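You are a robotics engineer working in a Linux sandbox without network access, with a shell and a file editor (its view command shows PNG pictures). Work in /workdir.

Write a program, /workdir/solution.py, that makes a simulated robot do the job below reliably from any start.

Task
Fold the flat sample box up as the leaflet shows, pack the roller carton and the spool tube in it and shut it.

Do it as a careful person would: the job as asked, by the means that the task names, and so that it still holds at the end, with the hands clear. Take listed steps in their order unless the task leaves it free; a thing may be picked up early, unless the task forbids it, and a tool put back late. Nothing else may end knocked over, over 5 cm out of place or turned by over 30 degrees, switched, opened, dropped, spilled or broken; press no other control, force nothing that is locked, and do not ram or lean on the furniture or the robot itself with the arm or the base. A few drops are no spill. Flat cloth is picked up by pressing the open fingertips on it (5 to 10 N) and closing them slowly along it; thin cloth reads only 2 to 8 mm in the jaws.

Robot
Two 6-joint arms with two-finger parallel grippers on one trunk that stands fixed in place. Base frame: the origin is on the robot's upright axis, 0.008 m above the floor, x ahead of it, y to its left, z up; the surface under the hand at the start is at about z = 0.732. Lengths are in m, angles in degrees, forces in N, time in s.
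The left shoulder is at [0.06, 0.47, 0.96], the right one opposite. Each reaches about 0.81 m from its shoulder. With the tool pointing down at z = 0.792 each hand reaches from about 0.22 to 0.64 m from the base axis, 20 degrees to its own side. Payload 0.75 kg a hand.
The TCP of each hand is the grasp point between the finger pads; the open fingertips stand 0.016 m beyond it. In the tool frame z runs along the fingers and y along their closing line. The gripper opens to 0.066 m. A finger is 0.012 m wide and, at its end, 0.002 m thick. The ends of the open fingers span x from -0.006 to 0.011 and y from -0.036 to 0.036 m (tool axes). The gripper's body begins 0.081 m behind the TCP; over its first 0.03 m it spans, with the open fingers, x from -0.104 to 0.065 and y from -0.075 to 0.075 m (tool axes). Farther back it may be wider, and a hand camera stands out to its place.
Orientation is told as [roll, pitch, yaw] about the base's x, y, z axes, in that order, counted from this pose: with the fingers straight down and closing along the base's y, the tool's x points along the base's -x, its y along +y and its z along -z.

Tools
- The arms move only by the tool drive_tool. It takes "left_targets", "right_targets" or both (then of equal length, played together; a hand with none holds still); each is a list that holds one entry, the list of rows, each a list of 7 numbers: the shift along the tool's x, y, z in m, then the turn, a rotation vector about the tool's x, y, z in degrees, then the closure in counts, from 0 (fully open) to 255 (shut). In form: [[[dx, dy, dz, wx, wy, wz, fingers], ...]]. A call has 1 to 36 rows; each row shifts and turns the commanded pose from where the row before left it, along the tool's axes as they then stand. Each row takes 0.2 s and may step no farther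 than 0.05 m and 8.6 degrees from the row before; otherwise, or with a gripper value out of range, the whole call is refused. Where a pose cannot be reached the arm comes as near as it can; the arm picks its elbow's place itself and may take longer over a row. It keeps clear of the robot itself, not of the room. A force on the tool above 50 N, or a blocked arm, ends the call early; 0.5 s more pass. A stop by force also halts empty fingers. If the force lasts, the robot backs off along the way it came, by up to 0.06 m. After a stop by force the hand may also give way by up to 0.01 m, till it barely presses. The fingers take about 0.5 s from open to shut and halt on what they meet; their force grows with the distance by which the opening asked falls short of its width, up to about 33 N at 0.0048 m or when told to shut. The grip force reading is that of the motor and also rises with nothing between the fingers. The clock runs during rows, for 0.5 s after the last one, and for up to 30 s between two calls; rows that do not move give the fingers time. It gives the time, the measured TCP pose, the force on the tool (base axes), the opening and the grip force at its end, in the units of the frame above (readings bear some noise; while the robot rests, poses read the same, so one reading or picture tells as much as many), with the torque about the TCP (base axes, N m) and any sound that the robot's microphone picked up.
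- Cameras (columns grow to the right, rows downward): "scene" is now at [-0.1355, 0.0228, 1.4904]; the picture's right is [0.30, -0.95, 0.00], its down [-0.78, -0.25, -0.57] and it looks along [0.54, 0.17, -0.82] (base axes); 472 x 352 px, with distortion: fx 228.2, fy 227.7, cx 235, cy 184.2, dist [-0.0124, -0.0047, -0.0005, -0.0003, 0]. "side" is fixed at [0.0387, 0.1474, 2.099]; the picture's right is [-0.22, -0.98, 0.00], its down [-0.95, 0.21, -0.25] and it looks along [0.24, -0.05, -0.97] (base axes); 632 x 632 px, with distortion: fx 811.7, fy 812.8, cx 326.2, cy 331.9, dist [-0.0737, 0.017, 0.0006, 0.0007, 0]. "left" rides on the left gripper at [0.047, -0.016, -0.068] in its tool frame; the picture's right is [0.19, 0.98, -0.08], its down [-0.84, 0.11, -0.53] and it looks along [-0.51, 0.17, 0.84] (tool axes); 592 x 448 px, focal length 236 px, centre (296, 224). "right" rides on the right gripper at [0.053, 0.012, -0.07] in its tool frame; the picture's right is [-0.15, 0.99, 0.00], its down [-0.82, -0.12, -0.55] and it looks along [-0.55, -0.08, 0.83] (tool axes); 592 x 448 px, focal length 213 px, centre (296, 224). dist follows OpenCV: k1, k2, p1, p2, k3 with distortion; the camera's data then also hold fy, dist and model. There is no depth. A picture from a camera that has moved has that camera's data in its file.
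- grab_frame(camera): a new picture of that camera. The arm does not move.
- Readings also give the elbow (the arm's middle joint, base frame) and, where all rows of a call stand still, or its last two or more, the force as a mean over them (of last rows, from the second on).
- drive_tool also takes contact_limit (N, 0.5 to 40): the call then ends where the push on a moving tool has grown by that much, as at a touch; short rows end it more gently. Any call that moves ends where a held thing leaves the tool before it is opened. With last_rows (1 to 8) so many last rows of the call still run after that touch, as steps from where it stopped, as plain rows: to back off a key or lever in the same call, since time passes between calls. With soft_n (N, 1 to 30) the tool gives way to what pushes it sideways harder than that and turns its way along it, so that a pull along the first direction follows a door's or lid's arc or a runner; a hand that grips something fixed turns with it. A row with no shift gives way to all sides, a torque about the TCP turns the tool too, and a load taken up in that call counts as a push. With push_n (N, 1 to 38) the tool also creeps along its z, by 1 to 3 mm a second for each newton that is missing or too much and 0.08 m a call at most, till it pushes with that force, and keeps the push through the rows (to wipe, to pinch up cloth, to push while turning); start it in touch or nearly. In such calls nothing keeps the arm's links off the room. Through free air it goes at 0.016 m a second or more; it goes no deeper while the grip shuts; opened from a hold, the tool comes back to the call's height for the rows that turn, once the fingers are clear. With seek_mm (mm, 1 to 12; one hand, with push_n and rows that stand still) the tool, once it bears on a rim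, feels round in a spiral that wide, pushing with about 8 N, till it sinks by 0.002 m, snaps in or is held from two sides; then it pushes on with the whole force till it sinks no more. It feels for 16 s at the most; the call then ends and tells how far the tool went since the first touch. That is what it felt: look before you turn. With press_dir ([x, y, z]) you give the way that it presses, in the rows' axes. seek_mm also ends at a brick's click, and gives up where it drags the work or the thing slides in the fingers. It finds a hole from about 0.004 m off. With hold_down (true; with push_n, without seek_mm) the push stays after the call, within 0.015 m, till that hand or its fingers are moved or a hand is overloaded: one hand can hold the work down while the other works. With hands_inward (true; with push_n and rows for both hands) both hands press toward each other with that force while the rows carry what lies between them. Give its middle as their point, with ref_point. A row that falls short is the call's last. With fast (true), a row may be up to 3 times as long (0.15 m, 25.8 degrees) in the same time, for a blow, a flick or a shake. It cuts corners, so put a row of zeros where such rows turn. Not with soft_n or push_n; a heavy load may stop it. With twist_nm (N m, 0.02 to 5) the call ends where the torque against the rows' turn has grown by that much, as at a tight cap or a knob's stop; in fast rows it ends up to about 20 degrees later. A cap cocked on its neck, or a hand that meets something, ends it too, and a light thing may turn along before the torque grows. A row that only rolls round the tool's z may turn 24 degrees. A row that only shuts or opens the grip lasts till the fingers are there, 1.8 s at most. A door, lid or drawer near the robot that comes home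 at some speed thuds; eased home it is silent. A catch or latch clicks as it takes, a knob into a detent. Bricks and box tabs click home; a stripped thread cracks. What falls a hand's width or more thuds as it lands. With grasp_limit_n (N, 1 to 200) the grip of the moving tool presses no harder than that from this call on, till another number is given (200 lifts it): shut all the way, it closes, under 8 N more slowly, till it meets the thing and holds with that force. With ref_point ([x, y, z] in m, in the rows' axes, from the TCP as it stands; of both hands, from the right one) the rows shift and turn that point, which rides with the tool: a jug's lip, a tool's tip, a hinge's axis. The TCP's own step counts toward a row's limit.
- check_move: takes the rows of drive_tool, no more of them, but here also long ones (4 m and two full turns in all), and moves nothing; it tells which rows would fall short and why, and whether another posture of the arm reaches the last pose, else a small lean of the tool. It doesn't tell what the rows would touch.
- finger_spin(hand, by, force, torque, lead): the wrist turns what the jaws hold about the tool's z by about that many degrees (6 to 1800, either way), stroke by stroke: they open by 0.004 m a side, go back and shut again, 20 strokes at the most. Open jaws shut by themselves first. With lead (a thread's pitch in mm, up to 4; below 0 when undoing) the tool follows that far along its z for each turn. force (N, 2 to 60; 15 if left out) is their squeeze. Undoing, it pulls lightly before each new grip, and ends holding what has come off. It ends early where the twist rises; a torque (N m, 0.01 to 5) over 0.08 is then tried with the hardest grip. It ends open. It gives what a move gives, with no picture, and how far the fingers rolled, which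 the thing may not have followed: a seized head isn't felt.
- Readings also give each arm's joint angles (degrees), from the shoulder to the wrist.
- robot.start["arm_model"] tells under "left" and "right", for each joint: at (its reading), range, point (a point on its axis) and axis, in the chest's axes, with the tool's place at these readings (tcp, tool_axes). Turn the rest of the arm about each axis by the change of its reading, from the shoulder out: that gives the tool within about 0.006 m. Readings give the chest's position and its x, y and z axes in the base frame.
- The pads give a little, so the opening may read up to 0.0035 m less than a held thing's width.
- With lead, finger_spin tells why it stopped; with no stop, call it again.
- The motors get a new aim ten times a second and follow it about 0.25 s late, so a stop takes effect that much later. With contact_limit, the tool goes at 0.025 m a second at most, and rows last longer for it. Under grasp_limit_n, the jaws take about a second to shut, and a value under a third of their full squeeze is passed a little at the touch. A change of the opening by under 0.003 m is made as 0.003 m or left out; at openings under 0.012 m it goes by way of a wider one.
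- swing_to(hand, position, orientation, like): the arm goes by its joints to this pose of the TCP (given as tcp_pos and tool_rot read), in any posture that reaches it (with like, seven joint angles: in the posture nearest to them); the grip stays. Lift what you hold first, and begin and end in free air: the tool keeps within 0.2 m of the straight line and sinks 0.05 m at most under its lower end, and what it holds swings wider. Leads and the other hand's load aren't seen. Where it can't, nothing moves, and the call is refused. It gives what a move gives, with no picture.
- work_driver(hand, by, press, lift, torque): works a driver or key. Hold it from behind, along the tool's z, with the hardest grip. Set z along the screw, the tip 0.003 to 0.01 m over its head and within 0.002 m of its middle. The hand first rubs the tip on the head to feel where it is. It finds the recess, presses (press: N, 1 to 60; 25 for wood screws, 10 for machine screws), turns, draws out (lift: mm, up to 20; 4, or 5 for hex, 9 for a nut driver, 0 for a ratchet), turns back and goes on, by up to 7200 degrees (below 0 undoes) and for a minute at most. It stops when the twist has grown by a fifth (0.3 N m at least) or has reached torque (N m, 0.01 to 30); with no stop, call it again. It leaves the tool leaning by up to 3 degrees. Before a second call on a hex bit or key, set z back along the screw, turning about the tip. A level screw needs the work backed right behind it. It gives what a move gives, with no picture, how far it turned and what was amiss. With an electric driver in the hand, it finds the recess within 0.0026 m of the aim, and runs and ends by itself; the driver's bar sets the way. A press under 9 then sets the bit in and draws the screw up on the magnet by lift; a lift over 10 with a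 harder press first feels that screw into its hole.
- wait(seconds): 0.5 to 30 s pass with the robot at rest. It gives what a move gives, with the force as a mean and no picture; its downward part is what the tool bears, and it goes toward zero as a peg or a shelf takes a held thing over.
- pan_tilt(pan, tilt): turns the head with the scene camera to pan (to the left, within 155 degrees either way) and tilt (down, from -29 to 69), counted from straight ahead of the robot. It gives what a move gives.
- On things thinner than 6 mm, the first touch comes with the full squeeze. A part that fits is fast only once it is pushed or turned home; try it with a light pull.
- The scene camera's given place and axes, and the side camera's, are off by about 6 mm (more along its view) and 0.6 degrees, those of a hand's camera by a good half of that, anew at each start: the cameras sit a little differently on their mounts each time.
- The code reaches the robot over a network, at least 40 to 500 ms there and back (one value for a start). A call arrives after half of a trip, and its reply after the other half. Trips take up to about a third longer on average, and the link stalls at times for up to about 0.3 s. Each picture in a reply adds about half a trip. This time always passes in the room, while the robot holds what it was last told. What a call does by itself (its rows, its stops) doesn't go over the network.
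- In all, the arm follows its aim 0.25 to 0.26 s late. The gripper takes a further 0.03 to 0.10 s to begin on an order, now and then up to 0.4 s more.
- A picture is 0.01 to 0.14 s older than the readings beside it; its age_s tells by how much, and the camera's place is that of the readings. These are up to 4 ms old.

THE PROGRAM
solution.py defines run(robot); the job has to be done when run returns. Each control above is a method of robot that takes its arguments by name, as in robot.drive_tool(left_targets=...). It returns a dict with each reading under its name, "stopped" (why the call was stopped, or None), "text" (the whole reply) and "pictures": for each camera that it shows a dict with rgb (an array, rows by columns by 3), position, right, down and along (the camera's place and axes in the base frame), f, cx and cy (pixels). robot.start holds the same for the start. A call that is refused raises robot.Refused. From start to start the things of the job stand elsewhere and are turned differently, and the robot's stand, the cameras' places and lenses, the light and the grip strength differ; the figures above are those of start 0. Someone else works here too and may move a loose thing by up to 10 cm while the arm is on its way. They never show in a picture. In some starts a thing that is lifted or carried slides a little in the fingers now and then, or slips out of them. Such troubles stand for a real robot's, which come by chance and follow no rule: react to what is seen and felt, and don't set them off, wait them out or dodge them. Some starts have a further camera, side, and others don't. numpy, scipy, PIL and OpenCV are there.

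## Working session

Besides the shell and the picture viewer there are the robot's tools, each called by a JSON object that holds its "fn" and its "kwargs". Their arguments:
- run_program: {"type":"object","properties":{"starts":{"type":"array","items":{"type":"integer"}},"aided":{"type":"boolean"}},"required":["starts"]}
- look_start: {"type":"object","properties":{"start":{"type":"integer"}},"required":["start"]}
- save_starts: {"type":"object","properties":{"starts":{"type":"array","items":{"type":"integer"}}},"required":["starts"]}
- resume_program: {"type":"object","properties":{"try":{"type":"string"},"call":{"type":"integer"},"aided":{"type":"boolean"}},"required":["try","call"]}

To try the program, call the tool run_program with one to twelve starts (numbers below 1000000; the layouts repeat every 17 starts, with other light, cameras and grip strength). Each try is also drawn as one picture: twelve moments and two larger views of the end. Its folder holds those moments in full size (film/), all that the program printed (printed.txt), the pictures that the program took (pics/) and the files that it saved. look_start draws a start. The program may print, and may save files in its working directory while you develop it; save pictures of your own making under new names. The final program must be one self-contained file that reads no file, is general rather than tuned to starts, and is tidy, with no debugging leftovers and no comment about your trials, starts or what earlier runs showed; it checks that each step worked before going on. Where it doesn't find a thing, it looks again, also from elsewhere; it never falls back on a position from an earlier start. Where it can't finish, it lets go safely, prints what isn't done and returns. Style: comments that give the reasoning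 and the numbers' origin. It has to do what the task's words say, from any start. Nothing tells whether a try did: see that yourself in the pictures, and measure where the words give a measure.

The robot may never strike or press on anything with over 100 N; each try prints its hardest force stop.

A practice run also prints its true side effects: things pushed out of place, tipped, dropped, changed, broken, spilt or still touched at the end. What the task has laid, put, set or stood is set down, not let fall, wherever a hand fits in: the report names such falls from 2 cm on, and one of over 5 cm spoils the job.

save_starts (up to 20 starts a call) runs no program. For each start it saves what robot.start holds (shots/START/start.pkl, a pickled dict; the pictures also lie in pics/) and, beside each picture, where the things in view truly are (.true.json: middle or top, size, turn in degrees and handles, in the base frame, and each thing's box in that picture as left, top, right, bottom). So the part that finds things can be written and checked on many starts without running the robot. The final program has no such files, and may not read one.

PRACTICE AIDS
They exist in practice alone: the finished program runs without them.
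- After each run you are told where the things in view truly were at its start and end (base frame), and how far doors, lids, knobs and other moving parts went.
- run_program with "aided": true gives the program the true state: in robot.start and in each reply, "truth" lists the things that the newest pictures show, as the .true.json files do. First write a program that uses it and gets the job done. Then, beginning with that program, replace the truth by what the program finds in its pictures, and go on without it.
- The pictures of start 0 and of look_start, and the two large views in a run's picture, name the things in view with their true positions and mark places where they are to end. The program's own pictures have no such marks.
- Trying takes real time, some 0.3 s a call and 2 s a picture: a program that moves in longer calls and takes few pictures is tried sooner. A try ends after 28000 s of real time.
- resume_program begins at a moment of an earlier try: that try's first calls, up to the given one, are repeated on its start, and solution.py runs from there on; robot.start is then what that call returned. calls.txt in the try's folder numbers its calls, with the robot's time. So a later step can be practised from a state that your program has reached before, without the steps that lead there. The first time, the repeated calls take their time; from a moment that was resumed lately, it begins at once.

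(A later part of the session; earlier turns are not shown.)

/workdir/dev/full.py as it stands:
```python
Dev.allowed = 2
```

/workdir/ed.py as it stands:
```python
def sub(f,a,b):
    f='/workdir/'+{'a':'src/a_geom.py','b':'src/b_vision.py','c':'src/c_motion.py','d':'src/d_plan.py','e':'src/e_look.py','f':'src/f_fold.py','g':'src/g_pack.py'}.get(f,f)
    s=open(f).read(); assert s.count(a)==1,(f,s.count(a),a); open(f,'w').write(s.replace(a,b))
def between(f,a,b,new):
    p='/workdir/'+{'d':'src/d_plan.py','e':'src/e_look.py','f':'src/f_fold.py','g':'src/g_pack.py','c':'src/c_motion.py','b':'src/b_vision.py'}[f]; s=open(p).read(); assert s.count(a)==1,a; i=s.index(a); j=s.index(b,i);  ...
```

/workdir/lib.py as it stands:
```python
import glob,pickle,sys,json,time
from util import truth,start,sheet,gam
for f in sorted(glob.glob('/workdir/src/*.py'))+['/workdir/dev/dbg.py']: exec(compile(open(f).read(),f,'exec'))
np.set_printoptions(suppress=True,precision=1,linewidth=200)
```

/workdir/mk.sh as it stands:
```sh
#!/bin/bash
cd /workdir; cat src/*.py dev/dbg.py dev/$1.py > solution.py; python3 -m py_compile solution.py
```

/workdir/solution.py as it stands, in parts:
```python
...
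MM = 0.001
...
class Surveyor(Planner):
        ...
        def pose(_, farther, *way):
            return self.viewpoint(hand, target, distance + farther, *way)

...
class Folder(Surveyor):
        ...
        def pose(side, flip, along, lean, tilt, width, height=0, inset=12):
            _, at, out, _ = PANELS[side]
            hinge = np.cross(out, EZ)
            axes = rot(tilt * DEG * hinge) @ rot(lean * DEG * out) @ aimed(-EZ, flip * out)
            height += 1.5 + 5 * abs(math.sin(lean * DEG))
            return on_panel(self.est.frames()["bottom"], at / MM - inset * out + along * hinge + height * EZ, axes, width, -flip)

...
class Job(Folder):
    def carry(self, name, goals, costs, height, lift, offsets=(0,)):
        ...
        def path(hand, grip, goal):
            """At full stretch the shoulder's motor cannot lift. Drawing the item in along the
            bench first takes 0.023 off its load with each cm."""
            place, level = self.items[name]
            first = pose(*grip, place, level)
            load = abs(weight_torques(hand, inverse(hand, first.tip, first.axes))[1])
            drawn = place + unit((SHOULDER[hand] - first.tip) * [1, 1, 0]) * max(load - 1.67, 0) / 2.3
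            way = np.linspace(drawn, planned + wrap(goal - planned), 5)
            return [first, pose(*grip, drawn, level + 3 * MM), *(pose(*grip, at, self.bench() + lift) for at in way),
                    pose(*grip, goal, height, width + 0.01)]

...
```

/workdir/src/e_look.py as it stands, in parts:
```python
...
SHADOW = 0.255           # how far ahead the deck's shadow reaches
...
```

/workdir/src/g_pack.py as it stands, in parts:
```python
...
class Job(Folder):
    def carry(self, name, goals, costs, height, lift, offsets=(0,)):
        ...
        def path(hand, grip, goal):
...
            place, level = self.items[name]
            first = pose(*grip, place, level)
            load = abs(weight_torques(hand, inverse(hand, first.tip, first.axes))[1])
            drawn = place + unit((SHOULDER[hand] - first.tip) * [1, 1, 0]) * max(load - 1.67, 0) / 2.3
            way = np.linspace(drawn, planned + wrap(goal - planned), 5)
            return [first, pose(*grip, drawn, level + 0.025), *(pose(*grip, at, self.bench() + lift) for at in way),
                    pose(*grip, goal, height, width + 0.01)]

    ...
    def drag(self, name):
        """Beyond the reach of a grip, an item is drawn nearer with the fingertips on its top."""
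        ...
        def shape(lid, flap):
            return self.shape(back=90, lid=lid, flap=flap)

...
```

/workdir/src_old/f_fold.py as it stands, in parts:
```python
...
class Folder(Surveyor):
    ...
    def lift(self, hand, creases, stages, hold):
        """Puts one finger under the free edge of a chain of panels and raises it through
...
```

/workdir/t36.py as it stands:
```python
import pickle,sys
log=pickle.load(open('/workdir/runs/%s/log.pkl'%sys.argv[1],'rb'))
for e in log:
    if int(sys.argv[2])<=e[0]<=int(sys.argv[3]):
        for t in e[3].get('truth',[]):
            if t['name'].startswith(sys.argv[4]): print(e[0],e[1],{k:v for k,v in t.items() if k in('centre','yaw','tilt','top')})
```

{"fn": "resume_program", "kwargs": {"try": "061_start62", "call": 41, "aided": true}}

```text
start 62: the program ran to its end; ended at 311 s after 66 calls; force stops 0; side effects: none; picture: runs/065_start62/film.png
truly, at the start (base frame, m): flat sample box middle [0.424, -0.186, 0.741], turned 178.0 degrees; roller carton middle [0.559, 0.043, 0.75], turned -113.0 degrees; flat sample box inside top [0.424, -0.188, 0.743], turned 178.0 degrees; spool tube middle [0.341, 0.075, 0.751], turned -58.0 degrees; flat sample box right side middle [0.314, -0.182, 0.741], turned to 0.0 degrees (shut 90.0, open 0.0); flat sample box back wall middle [0.421, -0.285, 0.741], turned to -0.0 degrees (shut 90.0, open 0.0); flat sample box right back ear middle [0.31, -0.28, 0.741], turned to 0.0 degrees (shut 90.0, open 0.0); flat sample box front wall middle [0.428, -0.088, 0.741], turned to -0.0 degrees (shut 90.0, open 0.0); flat sample box right front ear middle [0.318, -0.082, 0.741], turned to -0.0 degrees (shut 90.0, open 0.0); flat sample box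 wall top middle [0.429, -0.061, 0.741], turned to -0.0 degrees (shut 90.0, open 0.0); flat sample box left side middle [0.535, -0.191, 0.741], turned to 0.0 degrees (shut 90.0, open 0.0); flat sample box inner wall middle [0.43, -0.034, 0.741], turned to 0.0 degrees (shut 90.0, open 0.0); flat sample box left back ear middle [0.531, -0.288, 0.741], turned to 0.0 degrees (shut 90.0, open 0.0); flat sample box lid middle [0.417, -0.377, 0.741], turned to 0.0 degrees (shut 90.0, open 0.0); flat sample box right lid wing middle [0.317, -0.377, 0.741], turned to 0.0 degrees (shut 90.0, open 0.0); flat sample box left front ear middle [0.539, -0.091, 0.741], turned to -0.0 degrees (shut 90.0, open 0.0)
truly, at the end (base frame, m): flat sample box middle [0.396, -0.191, 0.741], turned -176.0 degrees; roller carton middle [0.438, 0.101, 0.75], turned 1.0 degrees; flat sample box inside top [0.397, -0.192, 0.743], turned -176.0 degrees; spool tube middle [0.555, 0.24, 0.751], turned 91.0 degrees; flat sample box right back ear middle [0.293, -0.296, 0.741], turned to 0.0 degrees (shut 90.0, open 0.0); flat sample box right side middle [0.286, -0.199, 0.741], turned to -0.0 degrees (shut 90.0, open 0.0); flat sample box right lid wing middle [0.31, -0.392, 0.741], turned to 0.0 degrees (shut 90.0, open 0.0); flat sample box back wall middle [0.403, -0.289, 0.741], turned to -0.0 degrees (shut 90.0, open 0.0); flat sample box right front ear middle [0.279, -0.099, 0.741], turned to 0.0 degrees (shut 90.0, open 0.0); flat sample box lid middle [0.41, -0.381, 0.741], turned to 0.0 degrees (shut 90.0, open 0.0); flat sample box lid flap middle [0.416, -0.47, 0.741], turned to 0.0 degrees (shut 90.0, open 0.0); flat sample box front wall middle [0.389, -0.093, 0.741], turned to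 -0.0 degrees (shut 90.0, open 0.0); flat sample box wall top middle [0.387, -0.065, 0.741], turned to 0.0 degrees (shut 90.0, open 0.0); flat sample box left back ear middle [0.514, -0.28, 0.741], turned to 0.0 degrees (shut 90.0, open 0.0); flat sample box left lid wing middle [0.51, -0.377, 0.741], turned to 0.0 degrees (shut 90.0, open 0.0); flat sample box inner wall middle [0.386, -0.038, 0.741], turned to 0.0 degrees (shut 90.0, open 0.0)
truly, parts that move: flat sample box right side turns from 90 (shut) to 0 (open) degrees: 0 at the start, 0 to 0 on the way, -0 at the end; flat sample box back wall turns from 90 (shut) to 0 (open) degrees: -0 at the start, -0 to -0 on the way, -0 at the end; flat sample box right back ear turns from 90 (shut) to 0 (open) degrees: 0 at the start, 0 to 0 on the way, 0 at the end; flat sample box front wall turns from 90 (shut) to 0 (open) degrees: -0 at the start, -0 to -0 on the way, -0 at the end; flat sample box right front ear turns from 90 (shut) to 0 (open) degrees: -0 at the start, -0 to -0 on the way, 0 at the end; flat sample box wall top turns from 90 (shut) to 0 (open) degrees: -0 at the start, -0 to -0 on the way, 0 at the end; flat sample box left side turns from 90 (shut) to 0 (open) degrees: 0 at the start, 0 to 0 on the way, -0 at the end; flat sample box inner wall turns from 90 (shut) to 0 (open) degrees: 0 at the start, 0 to 0 on the way, 0 at the end
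DONE
```

```bash
cd /workdir && ls runs | tail -1; grep -v "^   fit" runs/$(ls runs | tail -1)/out.txt | cut -c1-200; python3 t36.py $(ls runs | tail -1) 44 60 roller | cut -c1-100
```

```text
065_start62
restored 41 2 0.0003
STEP 2 fetch
  plan reach the roller carton right 1 50 -1 | reach=8 wrist=4 0s
  plan move the right hand right 0 0 | wrist=-4 0s
42 dr t99 R b[171.0 142.7 69.5] e[1.5 0.0 1.2] F[-3.1 -3.8 2.3] w66.0 box [424 -186 741] -2 t0  
  item 43 rolle right 1.00 [-4.0 -2.5] -2
  plan reach the roller carton right 1 40 -1 |  0s
  plan move the right hand right 0 0 | wrist=4 0s
44 dr t102 R b[156.6 130.8 77.9] e[-0.3 1.6 0.6] F[0.6 0.5 -2.1] w66.0   
  item 45 rolle right 1.00 [-3.7 -1.5] -1
46 dr t106 R b[191.0 159.6 20.8] e[-0.8 0.5 -2.9] F[0.4 2.2 3.0] w14.1   
47 dr t108 R b[134.7 111.3 13.4] e[-4.2 -3.0 -9.1] F[-5.4 -4.7 0.5] w14.0   
48 dr t112 R b[127.2 104.7 69.6] e[-0.8 -0.3 -0.8] F[5.4 5.4 -1.1] w14.0   
49 dr t116 R b[-219.3 -123.9 240.0] e[0.6 0.5 -0.9] F[1.6 1.7 0.6] w65.5   
  item 50 rolle scene 1.07 [1.1 -6.6] 3
  plan carry the roller carton right (-1, -30, -10, -22) 1 0 | reach=7 leaflet=9 card=13 1s
51 dr t122 R b[153.1 89.9 85.5] e[0.8 -1.0 -0.4] F[-4.4 -2.9 0.6] w65.5   
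  item 52 rolle right 0.92 [-3.3 -3.2] 0
53 dr t126 R b[158.6 139.5 37.6] e[0.9 -0.0 0.4] F[-6.1 -3.9 0.9] w65.5   
  item 54 rolle right 1.00 [-4.0 -3.3] 0
55 dr t129 R b[159.7 140.2 12.3] e[2.7 0.8 3.2] F[-1.3 -1.2 1.7] w65.5   
56 dr t133 R b[159.1 140.5 10.4] e[2.0 1.1 1.3] F[0.5 0.0 0.4] w46.6   
57 dr t136 R b[139.0 124.0 38.7] e[-3.1 -2.5 -2.5] F[-1.8 -0.2 0.7] w17.7 LEFT 6  box [417 -190 741] -1 t0  
MISHAP 57 stopped in row 6 (right hand): the held thing left the tool; the commanded pose is now the measured one @ fetch>set_aside>carry>move>drive
58 dr t138 R b[144.8 127.7 17.7] e[5.8 3.7 10.2] F[-5.4 -3.3 0.8] w0.0   
59 dr t141 R b[131.4 91.6 74.3] e[2.5 2.2 6.8] F[4.8 2.8 -1.5] w24.0 box [414 -190 741] 0 t0  
60 sw t142 R b[123.6 86.7 129.6] e[-5.3 -2.7 62.1] F[0.9 0.6 -1.7] w24.0   
61 sw t144 R b[-218.8 -123.4 237.7] e[-347.7 -212.8 79.2] F[2.4 1.9 1.6] w24.0   
62 dr t147 R b[-5.6 -68.0 213.8] e[0.7 -0.0 0.4] F[-2.4 -1.5 -0.5] w66.0   
  plan carry the roller carton right (1, -30, 0, 0) 7 0 | reach=5 leaflet=11 card=9 2s
65 dr t158 R b[153.9 80.8 87.8] e[0.6 0.5 1.2] F[-5.9 -2.6 0.5] w66.0   
  item 66 rolle right 1.00 [-0.5 -0.8] -2
  plan carry the roller carton right (1, -37, 0, 0) 10 0 | reach=6 leaflet=13 card=14 2s
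67 dr t162 R b[151.2 95.6 80.5] e[-0.1 -0.4 -1.0] F[6.3 3.5 -1.8] w66.0   
  item 68 rolle right 1.00 [-2.1 -1.4] 0
69 dr t166 R b[153.1 148.8 37.9] e[-0.2 -0.6 0.4] F[-6.2 -3.8 0.9] w66.0   
  item 70 rolle right 0.90 [-2.0 0.1] -1
71 dr t169 R b[154.7 150.3 10.8] e[1.3 -0.6 1.2] F[-5.5 -3.5 1.0] w66.0   
72 dr t173 R b[156.1 152.5 11.3] e[2.7 1.6 1.8] F[-1.6 -0.9 2.6] w45.6   
73 dr t175 R b[127.9 129.5 30.8] e[-3.9 -2.8 -10.7] F[4.2 3.1 -4.8] w45.6 box [396 -191 741] 4 t0  
74 dr t178 R b[18.1 291.3 37.4] e[-2.5 -1.0 -4.2] F[-5.0 -5.2 -1.1] w45.6   
75 dr t180 R b[19.3 293.9 12.0] e[-1.3 1.6 2.4] F[-4.7 -4.7 3.3] w45.6   
76 dr t182 R b[20.4 267.9 42.8] e[-0.5 0.8 -0.3] F[4.6 6.0 -2.4] w55.7   
77 dr t187 R b[-214.6 -113.4 240.2] e[0.2 -0.4 -0.6] F[1.4 1.8 0.5] w64.7   
  item 78 rolle scene 0.98 [2.7 0.3] -1
  plan carry the roller carton left (-1, 0, 0, 0) 2 0 |  0s
79 sw t189 L b[-146.1 647.6 253.2] e[-2.7 -0.2 12.4] F[0.7 0.5 -1.7] w64.0   
80 dr t194 L b[24.6 286.2 95.2] e[-0.8 -1.4 0.7] F[-3.4 2.9 0.3] w64.0   
  item 81 rolle left 1.00 [1.7 0.9] -1
82 dr t197 L b[23.3 287.3 32.4] e[-1.1 -0.9 -0.1] F[0.6 -0.5 1.3] w64.0   
  item 83 rolle left 1.01 [1.0 1.0] -0
84 dr t200 L b[22.7 287.7 6.2] e[-1.1 -0.5 1.7] F[0.4 -1.2 1.1] w64.0   
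85 dr t204 L b[22.5 288.1 5.1] e[-1.3 -0.2 0.6] F[0.2 -0.2 1.8] w45.6   
86 dr t206 L b[21.9 289.4 31.7] e[-1.9 1.1 -4.8] F[2.2 -2.0 -4.7] w45.6   
87 dr t208 L b[22.3 288.1 35.2] e[-0.1 1.5 -1.3] F[3.3 -3.5 -2.5] w45.6   
88 dr t210 L b[21.8 288.6 4.8] e[-0.6 1.9 0.3] F[-1.3 1.2 2.3] w45.6   
89 dr t212 L b[23.0 287.3 46.7] e[0.6 0.6 0.2] F[1.0 -0.2 -4.0] w55.7   
90 dr t217 L b[-143.2 647.3 239.2] e[0.2 -0.4 -1.6] F[2.6 -0.0 0.3] w64.7   
  item 91 rolle scene 1.04 [3.3 1.2] 3
  plan carry the roller carton left (-1, 0, 0, 0) 0 3.142 |  0s
92 dr t222 L b[23.7 287.0 96.0] e[-0.1 -1.9 1.5] F[-3.6 3.0 0.5] w64.7   
  item 93 rolle left 1.01 [0.7 -0.2] -1
94 dr t226 L b[21.7 288.5 33.7] e[0.7 1.1 1.2] F[0.6 -0.6 1.1] w64.7   
  item 95 rolle left 1.00 [1.1 0.3] -1
96 dr t229 L b[21.9 288.2 6.1] e[0.4 0.2 1.6] F[0.1 -0.2 1.0] w64.7   
97 dr t233 L b[21.4 288.8 4.7] e[-0.1 0.8 0.2] F[0.3 -0.4 1.6] w45.8   
98 dr t235 L b[21.3 289.7 33.0] e[-0.2 1.7 -3.5] F[2.5 -2.6 -4.8] w45.8   
99 dr t238 L b[22.6 290.0 35.7] e[-1.5 0.4 -0.8] F[-1.8 0.9 -2.3] w45.8   
100 dr t240 L b[22.3 290.7 4.6] e[-1.8 1.0 0.1] F[-1.4 3.0 2.5] w45.8   
101 dr t242 L b[24.6 289.8 46.3] e[0.5 0.2 -0.2] F[0.8 -0.4 -2.9] w55.8   
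102 dr t247 L b[-144.2 647.5 238.8] e[-0.8 -0.2 -2.0] F[2.0 -0.4 0.4] w64.8   
  item 103 rolle scene 1.11 [1.3 0.8] 2
104 wa t249   
CHECKPOINT 3 065_start62 104 t249
105 wa t280   
106 wa t310   
DONE 1 back=-0 lid=0 flap=0 wing+=0 wing-=0 top=0 inner=0
44 drive_tool {'centre': [0.638, -0.01, 0.75], 'yaw': -113.0, 'tilt': 0}
45 grab_frame {'centre': [0.638, -0.01, 0.75], 'yaw': -113.0, 'tilt': 0}
46 drive_tool {'centre': [0.638, -0.01, 0.75], 'yaw': -113.0, 'tilt': 0}
47 drive_tool {'centre': [0.594, -0.026, 0.75], 'yaw': -93.0, 'tilt': 0}
48 drive_tool {'centre': [0.594, -0.026, 0.75], 'yaw': -93.0, 'tilt': 0}
49 drive_tool {'centre': [0.594, -0.026, 0.75], 'yaw': -93.0, 'tilt': 0}
50 grab_frame {'centre': [0.594, -0.026, 0.75], 'yaw': -93.0, 'tilt': 0}
51 drive_tool {'centre': [0.594, -0.026, 0.75], 'yaw': -93.0, 'tilt': 0}
52 grab_frame {'centre': [0.594, -0.026, 0.75], 'yaw': -93.0, 'tilt': 0}
53 drive_tool {'centre': [0.594, -0.026, 0.75], 'yaw': -93.0, 'tilt': 0}
54 grab_frame {'centre': [0.594, -0.026, 0.75], 'yaw': -93.0, 'tilt': 0}
55 drive_tool {'centre': [0.594, -0.026, 0.75], 'yaw': -93.0, 'tilt': 0}
56 drive_tool {'centre': [0.595, -0.025, 0.75], 'yaw': -92.0, 'tilt': 0}
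57 drive_tool {'centre': [0.577, -0.042, 0.75], 'yaw': -92.0, 'tilt': 0}
58 drive_tool {'centre': [0.577, -0.042, 0.75], 'yaw': -92.0, 'tilt': 0}
59 drive_tool {'centre': [0.573, -0.043, 0.75], 'yaw': -93.0, 'tilt': 0}
60 swing_to {'centre': [0.573, -0.043, 0.75], 'yaw': -93.0, 'tilt': 0}
```

```bash
cd /workdir && cat > e1.py <<'EOF'
from ed import *
sub('g', 'pose(*grip, drawn, level + 3 * MM)', 'pose(*grip, drawn, level + 0.025)')
sub('g', '''            """At full stretch the shoulder's motor cannot lift. Drawing the item in along the
            bench first takes 0.023 off its load with each cm."""''', '''            """At full stretch the shoulder's motor cannot lift. So the item is drawn in as it
            rises, which takes 0.023 off that load with each cm."""''')
EOF
python3 e1.py; python3 insp_test.py 2>&1 | tail -5; cat src/*.py > solution.py; python3 -m py_compile solution.py; cp -r src src_066
```

```text
Still running in the background as job /tmp/bash_jobs.1000/077663c77190 (pid 15407).
```

```bash
cd /workdir; cat /tmp/bash_jobs.1000/077663c77190/stdout; cat /tmp/bash_jobs.1000/077663c77190/rc 2>/dev/null; ps aux | grep insp_test | head -3; cat insp_test.py | head -40; ls -la insp.pkl
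```

```text
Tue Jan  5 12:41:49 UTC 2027
Traceback (most recent call last):
  File "/workdir/insp_test.py", line 28, in <module>
    if (bad or not ok) and '-q' not in sys.argv: print(key[0].replace('_start','.'),key[1],'s%d'%step,'' if ok else 'FAIL','%.2f'%last,bad)
                                                                                                                           ~~~~~~^~~~~
TypeError: not all arguments converted during string formatting
0
agent    15841  0.0  0.0   4320  2660 ?        S    14:04   0:00 grep insp_test
from lib import *
import lib, os, multiprocessing as mp
Estimate.fit=lib._fit
db=pickle.load(open('/workdir/insp.pkl','rb'))
def setup(key):
    step,pics,st,T,box=db[key]; job=dev_unpack(pickle.loads(st)); views=[]
    job.locked=('front','top','inner','side+','side-','front ear+','front ear-') if step>7 else ()
    for c in job.locked: job.est.expect(c,89.5,2)
    for cam in pics:
        pic=Picture(cam,pics[cam]); job.est.attach(pic); views.append(View(pic,job.est))
    return job,views,T,step
def one(key):
    job,views,T,step=setup(key); est=job.est; t0=time.process_time(); a0={c:(est.angle(c),est.doubt(c)) for c in CREASES}
    if hasattr(job,'make_out'): ok=job.make_out(views)
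    else:
        unsure=[c for c in CREASES if est.doubt(c)>5]; est.loosen_box(); job.match_silhouettes(views,unsure); ok=job.try_fit(views)
    tol=lambda c: 25 if c in('top','inner') else 12 if 'ear' in c else 8
    bad=' '.join('%s=%.0f%s>%.0f(%.0f)'%(short(c),a0[c][0],'?'*int(a0[c][1]>5),est.angle(c),v) for c,v in T.items() if abs(est.angle(c)-v)>tol(c))
    return key,step,ok,job.last,bad,time.process_time()-t0
if __name__=='__main__':
    cv2.setNumThreads(1)
    keys=list(db)
    if '-s' in sys.argv:
        S='033.14:286,437,443,460 042.0:314,398 042.2:330,340 042.3:330,339,406 042.5:272,343,410,464 042.7:290,364,376,388,417,483,496,520 042.9:439,442,445,467 043.2:150,160,163,166 043.3:341,344,347,363,383,406 043.5:272,278 043.7:414,417,420 043.9:406,409,412,428,448,467'
        keys=[(s[:3]+'_start'+s[4:s.index(':')],int(c)) for s in S.split() for c in s.split(':')[1].split(',')]
    with mp.Pool() as p: R=p.map(one,keys,2)
    for key,step,ok,last,bad,t in R:
        if (bad or not ok) and '-q' not in sys.argv: print(key[0].replace('_start','.'),key[1],'s%d'%step,'' if ok else 'FAIL','%.2f'%last,bad)
    print(len(R),'bad',sum(bool(r[4]) for r in R),'fail',sum(not r[2] for r in R),'time %.1f max %.1f'%(np.mean([r[5] for r in R]),max(r[5] for r in R)))
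-rw-r--r-- 1 agent agent 548176208 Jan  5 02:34 insp.pkl
```

```bash
cd /workdir && cmp <(cat src/*.py) solution.py && echo pure && ls -d src_066
```

```text
pure
src_066
```

{"fn": "run_program", "kwargs": {"starts": [64,65], "aided": false}}

```text
start 64: the program ran to its end; ended at 1288 s after 447 calls; force stops 0; side effects: none; picture: runs/066_start64/film.png
truly, at the start (base frame, m): flat sample box middle [0.42, -0.037, 0.735], turned 148.0 degrees; roller carton middle [0.435, 0.181, 0.744], turned 43.0 degrees; flat sample box inside top [0.419, -0.038, 0.737], turned 148.0 degrees; spool tube middle [0.6, 0.228, 0.745], turned 26.0 degrees; flat sample box right front ear middle [0.379, 0.107, 0.735], turned to -0.0 degrees (shut 90.0, open 0.0); flat sample box inner wall middle [0.501, 0.093, 0.735], turned to 0.0 degrees (shut 90.0, open 0.0); flat sample box wall top middle [0.486, 0.07, 0.735], turned to -0.0 degrees (shut 90.0, open 0.0); flat sample box front wall middle [0.472, 0.047, 0.735], turned to -0.0 degrees (shut 90.0, open 0.0); flat sample box right back ear middle [0.274, -0.061, 0.735], turned to 0.0 degrees (shut 90.0, open 0.0); flat sample box right side middle [0.326, 0.022, 0.735], turned to 0.0 degrees (shut 90.0, open 0.0); flat sample box back wall middle [0.367, -0.12, 0.735], turned to -0.0 degrees (shut 90.0, open 0.0); flat sample box right lid wing middle [0.231, -0.148, 0.735], turned to 0.0 degrees (shut 90.0, open 0.0); flat sample box lid middle [0.318, -0.199, 0.735], turned to 0.0 degrees (shut 90.0, open 0.0); flat sample box left front ear middle [0.566, -0.011, 0.735], turned to -0.0 degrees (shut 90.0, open 0.0); flat sample box left back ear middle [0.461, -0.178, 0.735], turned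 to 0.0 degrees (shut 90.0, open 0.0); flat sample box lid flap middle [0.271, -0.274, 0.735], turned to 0.0 degrees (shut 90.0, open 0.0)
truly, at the end (base frame, m): flat sample box middle [0.361, 0.022, 0.735], turned 161.0 degrees; roller carton middle [0.365, 0.032, 0.747], turned -19.0 degrees; spool tube middle [0.345, -0.015, 0.748], turned -19.0 degrees; flat sample box right back ear middle [0.282, -0.026, 0.759], turned to 89.6 degrees (shut 90.0, open 0.0); flat sample box back wall middle [0.337, -0.048, 0.759], turned to 90.0 degrees (shut 90.0, open 0.0); flat sample box left back ear middle [0.395, -0.065, 0.759], turned to 89.6 degrees (shut 90.0, open 0.0); flat sample box lid middle [0.36, 0.017, 0.78], turned to 92.7 degrees (shut 90.0, open 0.0); flat sample box right lid wing middle [0.282, 0.046, 0.761], turned to 87.8 degrees (shut 90.0, open 0.0); flat sample box right side middle [0.279, 0.05, 0.759], turned to 89.5 degrees (shut 90.0, open 0.0); flat sample box wall top middle [0.385, 0.089, 0.783], turned to 91.0 degrees (shut 90.0, open 0.0); flat sample box left lid wing middle [0.439, -0.008, 0.761], turned to 87.8 degrees (shut 90.0, open 0.0); flat sample box left side middle [0.443, -0.007, 0.759], turned to 89.7 degrees (shut 90.0, open 0.0)
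truly, parts that move: flat sample box right front ear turns from 90 (shut) to 0 (open) degrees: -0 at the start, -0 to 144.7 on the way, 89.6 at the end; flat sample box inner wall turns from 90 (shut) to 0 (open) degrees: 0 at the start, 0 to 113 on the way, 88.1 at the end; flat sample box wall top turns from 90 (shut) to 0 (open) degrees: -0 at the start, -0.1 to 97.8 on the way, 91 at the end; flat sample box front wall turns from 90 (shut) to 0 (open) degrees: -0 at the start, -2.2 to 90.6 on the way, 89.4 at the end; flat sample box right back ear turns from 90 (shut) to 0 (open) degrees: 0 at the start, -0.1 to 144.7 on the way, 89.6 at the end; flat sample box right side turns from 90 (shut) to 0 (open) degrees: 0 at the start, 0 to 129 on the way, 89.5 at the end; flat sample box back wall turns from 90 (shut) to 0 (open) degrees: -0 at the start, -1.3 to 90.5 on the way, 90 at the end; flat sample box right lid wing turns from 90 (shut) to 0 (open) degrees: 0 at the start, -0.1 to 123.6 on the way, 87.8 at the end
The box is folded, packed and shut.

start 65: the program ran to its end; ended at 1269 s after 493 calls; force stops 0; side effects: none; picture: runs/066_start65/film.png
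truly, at the start (base frame, m): flat sample box middle [0.321, 0.046, 0.736], turned -170.0 degrees; roller carton middle [0.463, 0.329, 0.744], turned 140.0 degrees; flat sample box inside top [0.322, 0.044, 0.737], turned -170.0 degrees; spool tube middle [0.254, 0.284, 0.745], turned -157.0 degrees; flat sample box right side middle [0.212, 0.026, 0.736], turned to 0.0 degrees (shut 90.0, open 0.0); flat sample box back wall middle [0.339, -0.051, 0.736], turned to -0.0 degrees (shut 90.0, open 0.0); flat sample box right back ear middle [0.23, -0.07, 0.736], turned to 0.0 degrees (shut 90.0, open 0.0); flat sample box front wall middle [0.303, 0.143, 0.736], turned to -0.0 degrees (shut 90.0, open 0.0); flat sample box right front ear middle [0.194, 0.124, 0.736], turned to -0.0 degrees (shut 90.0, open 0.0); flat sample box left side middle [0.43, 0.066, 0.736], turned to 0.0 degrees (shut 90.0, open 0.0); flat sample box wall top middle [0.298, 0.169, 0.736], turned to -0.0 degrees (shut 90.0, open 0.0); flat sample box left back ear middle [0.448, -0.03, 0.736], turned to 0.0 degrees (shut 90.0, open 0.0); flat sample box lid middle [0.356, -0.142, 0.736], turned to 0.0 degrees (shut 90.0, open 0.0); flat sample box right lid wing middle [0.258, -0.163, 0.736], turned to 0.0 degrees (shut 90.0, open 0.0); flat sample box inner wall middle [0.294, 0.196, 0.736], turned to 0.0 degrees (shut 90.0, open 0.0); flat sample box left front ear middle [0.412, 0.164, 0.736], turned to -0.0 degrees (shut 90.0, open 0.0)
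truly, at the end (base frame, m): flat sample box middle [0.364, 0.007, 0.736], turned 163.0 degrees; roller carton middle [0.364, 0.022, 0.747], turned -17.0 degrees; spool tube middle [0.354, -0.031, 0.748], turned -18.0 degrees; flat sample box right back ear middle [0.286, -0.043, 0.76], turned to 89.4 degrees (shut 90.0, open 0.0); flat sample box back wall middle [0.342, -0.065, 0.76], turned to 88.0 degrees (shut 90.0, open 0.0); flat sample box left back ear middle [0.4, -0.079, 0.76], turned to 89.4 degrees (shut 90.0, open 0.0); flat sample box lid middle [0.362, 0.0, 0.783], turned to 92.5 degrees (shut 90.0, open 0.0); flat sample box right lid wing middle [0.284, 0.028, 0.765], turned to 87.8 degrees (shut 90.0, open 0.0); flat sample box right side middle [0.281, 0.033, 0.76], turned to 89.6 degrees (shut 90.0, open 0.0); flat sample box left lid wing middle [0.442, -0.022, 0.765], turned to 87.7 degrees (shut 90.0, open 0.0); flat sample box right front ear middle [0.33, 0.091, 0.76], turned to 89.6 degrees (shut 90.0, open 0.0); flat sample box left side middle [0.447, -0.019, 0.76], turned to 89.3 degrees (shut 90.0, open 0.0)
truly, parts that move: flat sample box right side turns from 90 (shut) to 0 (open) degrees: 0 at the start, 0 to 128 on the way, 89.6 at the end; flat sample box back wall turns from 90 (shut) to 0 (open) degrees: -0 at the start, -1.3 to 90.5 on the way, 88 at the end; flat sample box right back ear turns from 90 (shut) to 0 (open) degrees: 0 at the start, 0 to 144.9 on the way, 89.4 at the end; flat sample box front wall turns from 90 (shut) to 0 (open) degrees: -0 at the start, -1.2 to 91.3 on the way, 89.4 at the end; flat sample box right front ear turns from 90 (shut) to 0 (open) degrees: -0 at the start, -0 to 145 on the way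, 89.6 at the end; flat sample box left side turns from 90 (shut) to 0 (open) degrees: 0 at the start, 0 to 128.9 on the way, 89.3 at the end; flat sample box wall top turns from 90 (shut) to 0 (open) degrees: -0 at the start, -0.2 to 97.6 on the way, 90.6 at the end; flat sample box left back ear turns from 90 (shut) to 0 (open) degrees: 0 at the start, -1 to 143.9 on the way, 89.4 at the end
The box is folded, packed and shut.
```

View /workdir/runs/066_start65/film.png

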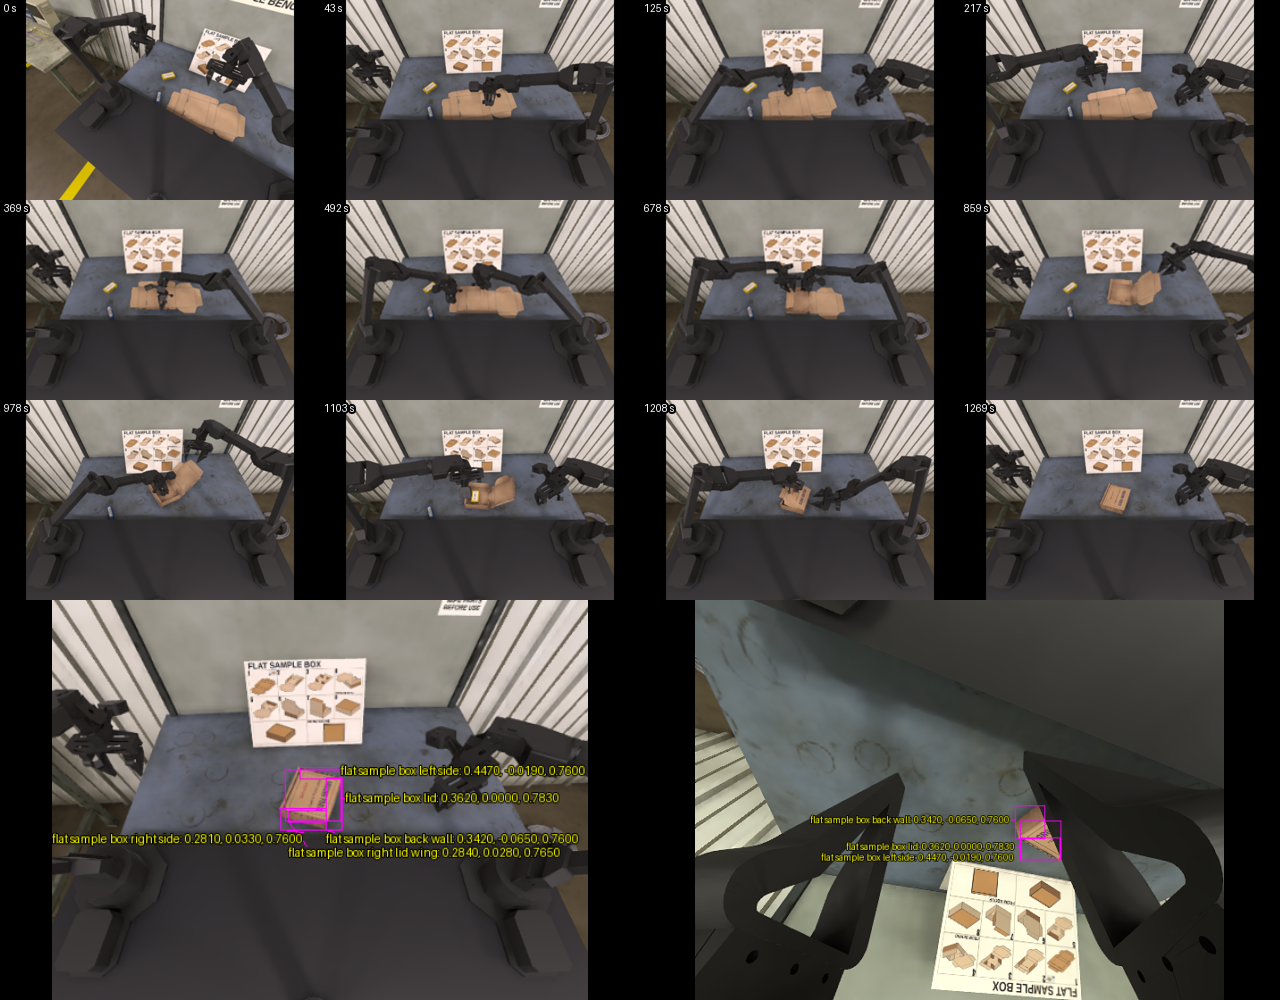

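```bash
cd /workdir
ls runs/066_start65 runs/066_start65/film; cat runs/066_start65/printed.txt | tail -5
```

```text
runs/066_start65:
calls.txt
film
film.png
pics
printed.txt
solution.py

runs/066_start65/film:
00_0s.png
01_43s.png
02_125s.png
03_217s.png
04_369s.png
05_492s.png
06_678s.png
07_859s.png
08_978s.png
09_1103s.png
10_1208s.png
11_1269s.png
The box is folded, packed and shut.
```

```bash
cd /workdir && ls shots | tr '\n' ' '; ls shots/107/pics; python3 - <<'EOF'
import json,glob
d=json.load(open(sorted(glob.glob('/workdir/shots/107/pics/*scene*.true.json'))[0]))
t=d if isinstance(d,list) else d.get('truth',d)
print([x for x in t if 'leaf' in str(x.get('name'))])
EOF
ls runs/066_start65/pics | head -8; ls runs/066_start65/pics | wc -l
```

```text
0 1 10 1002 1003 105 107 11 12 123456 13 14 15 16 17 19 2 22 28 3 4 45 5 50011 5011 6 7 77777 8 9 000_left.json
000_left.png
000_left.true.json
000_right.json
000_right.png
000_right.true.json
000_scene.json
000_scene.png
000_scene.true.json
000_side.json
000_side.png
000_side.true.json
000_left.json
000_left.png
000_right.json
000_right.png
000_scene.json
000_scene.png
000_side.json
000_side.png
286Traceback (most recent call last):
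  File "<stdin>", line 4, in <module>
AttributeError: 'str' object has no attribute 'get'
```

```bash
cd /workdir && cat > t41.py <<'EOF'
import cv2, glob, numpy as np, sys
tiles=[]
for run in sys.argv[1:]:
    best=(0,None,None)
    for f in sorted(glob.glob('runs/%s/pics/*_left.png'%run)+glob.glob('runs/%s/pics/*_right.png'%run)+glob.glob('runs/%s/pics/*_scene.png'%run)[:3]):
        im=cv2.imread(f); g=im.min(2); m=np.uint8(g>0.72*np.percentile(g,99.5))
        m=cv2.morphologyEx(m,cv2.MORPH_CLOSE,np.ones((5,5)))
        cs=cv2.findContours(m,cv2.RETR_EXTERNAL,cv2.CHAIN_APPROX_SIMPLE)[0]
        for c in cs:
            h=cv2.convexHull(c); a=cv2.contourArea(h)
            if a<best[0] or a<2000: continue
            q=cv2.approxPolyDP(h,0.03*cv2.arcLength(h,True),True)[:,0]
            if len(q)==4 and cv2.contourArea(c)>0.9*a and q.min()>2 and (q<np.array(im.shape[1::-1])-3).all() and cv2.contourArea(q)>0.95*a: best=(a,f,q)
    if best[1] is None: print(run,'none'); continue
    im=cv2.imread(best[1]); q=np.float32(best[2]); c=q.mean(0); q=q[np.argsort(np.arctan2(*(q-c).T[::-1]))]
    cands=[cv2.warpPerspective(im,cv2.getPerspectiveTransform(np.roll(q,k,0),np.float32([[0,0],[420,0],[420,297],[0,297]])),(420,297),flags=cv2.INTER_CUBIC) for k in range(4)]
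    t=min(cands,key=lambda w:w[8:26,15:250].max(2).mean()); cv2.putText(t,run,(280,18),0,0.5,(0,0,255),2); tiles.append(t); print(run,best[:2])
while len(tiles)%3: tiles.append(0*tiles[0])
cv2.imwrite('v/a.png',np.vstack([np.hstack(tiles[i:i+3]) for i in range(0,len(tiles),3)]))
EOF
python3 t41.py 066_start64 066_start65 061_start55 061_start57 061_start60 061_start63 061_start37 060_start10 060_start42
```

```text
066_start64 (18690.5, 'runs/066_start64/pics/000_right.png')
066_start65 (18653.0, 'runs/066_start65/pics/398_right.png')
061_start55 (28148.5, 'runs/061_start55/pics/009_left.png')
061_start57 (10434.0, 'runs/061_start57/pics/540_scene.png')
061_start60 (28962.0, 'runs/061_start60/pics/000_right.png')
061_start63 (8270.5, 'runs/061_start63/pics/321_scene.png')
061_start37 (12050.0, 'runs/061_start37/pics/456_left.png')
060_start10 (29987.0, 'runs/060_start10/pics/009_left.png')
060_start42 (20519.5, 'runs/060_start42/pics/429_left.png')
```

View /workdir/v/a.png

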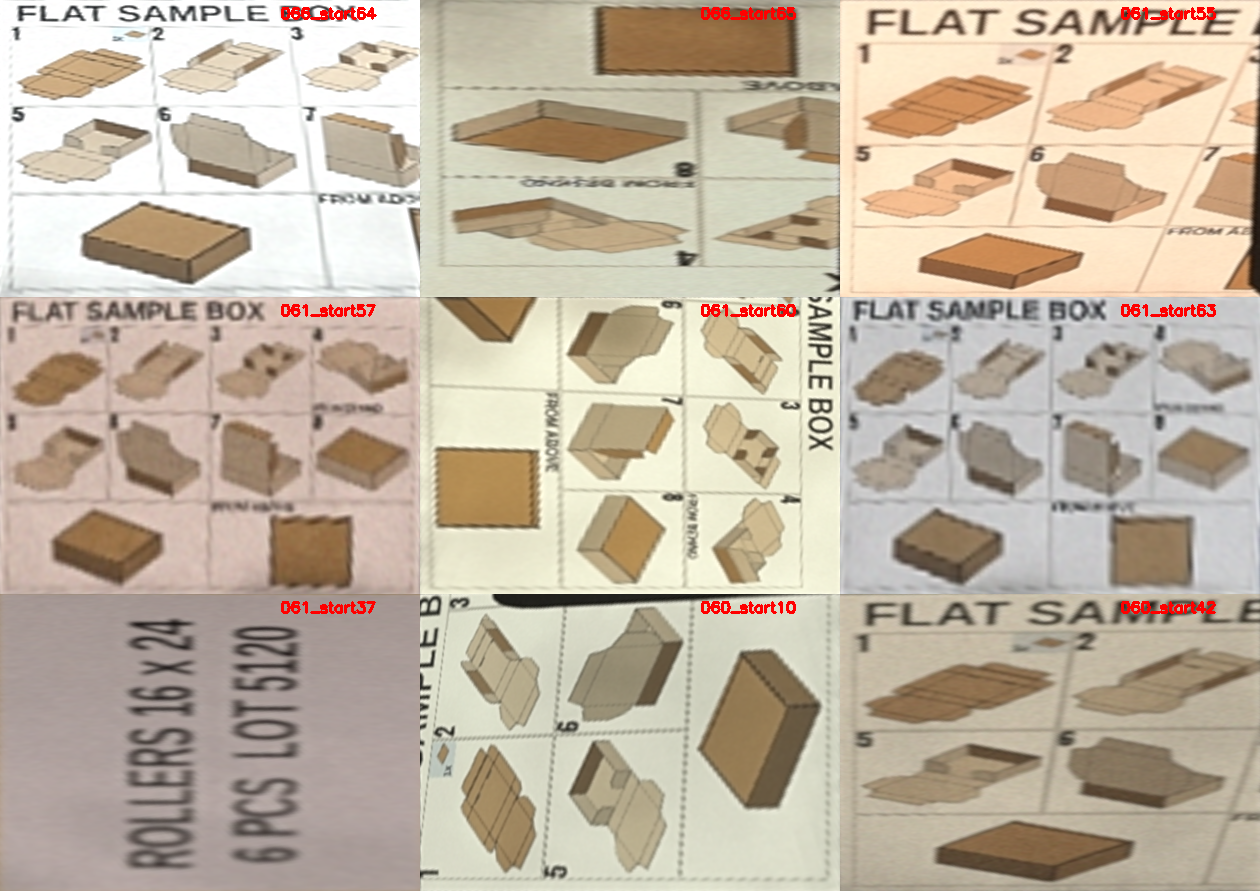

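```bash
cd /workdir && sed -i 's/Dev.allowed = 2/Dev.allowed = 4/' dev/full.py && ./mk.sh full && df -h . | tail -1
```

```text
/dev/vda        252G   17G   65G  21% /
```

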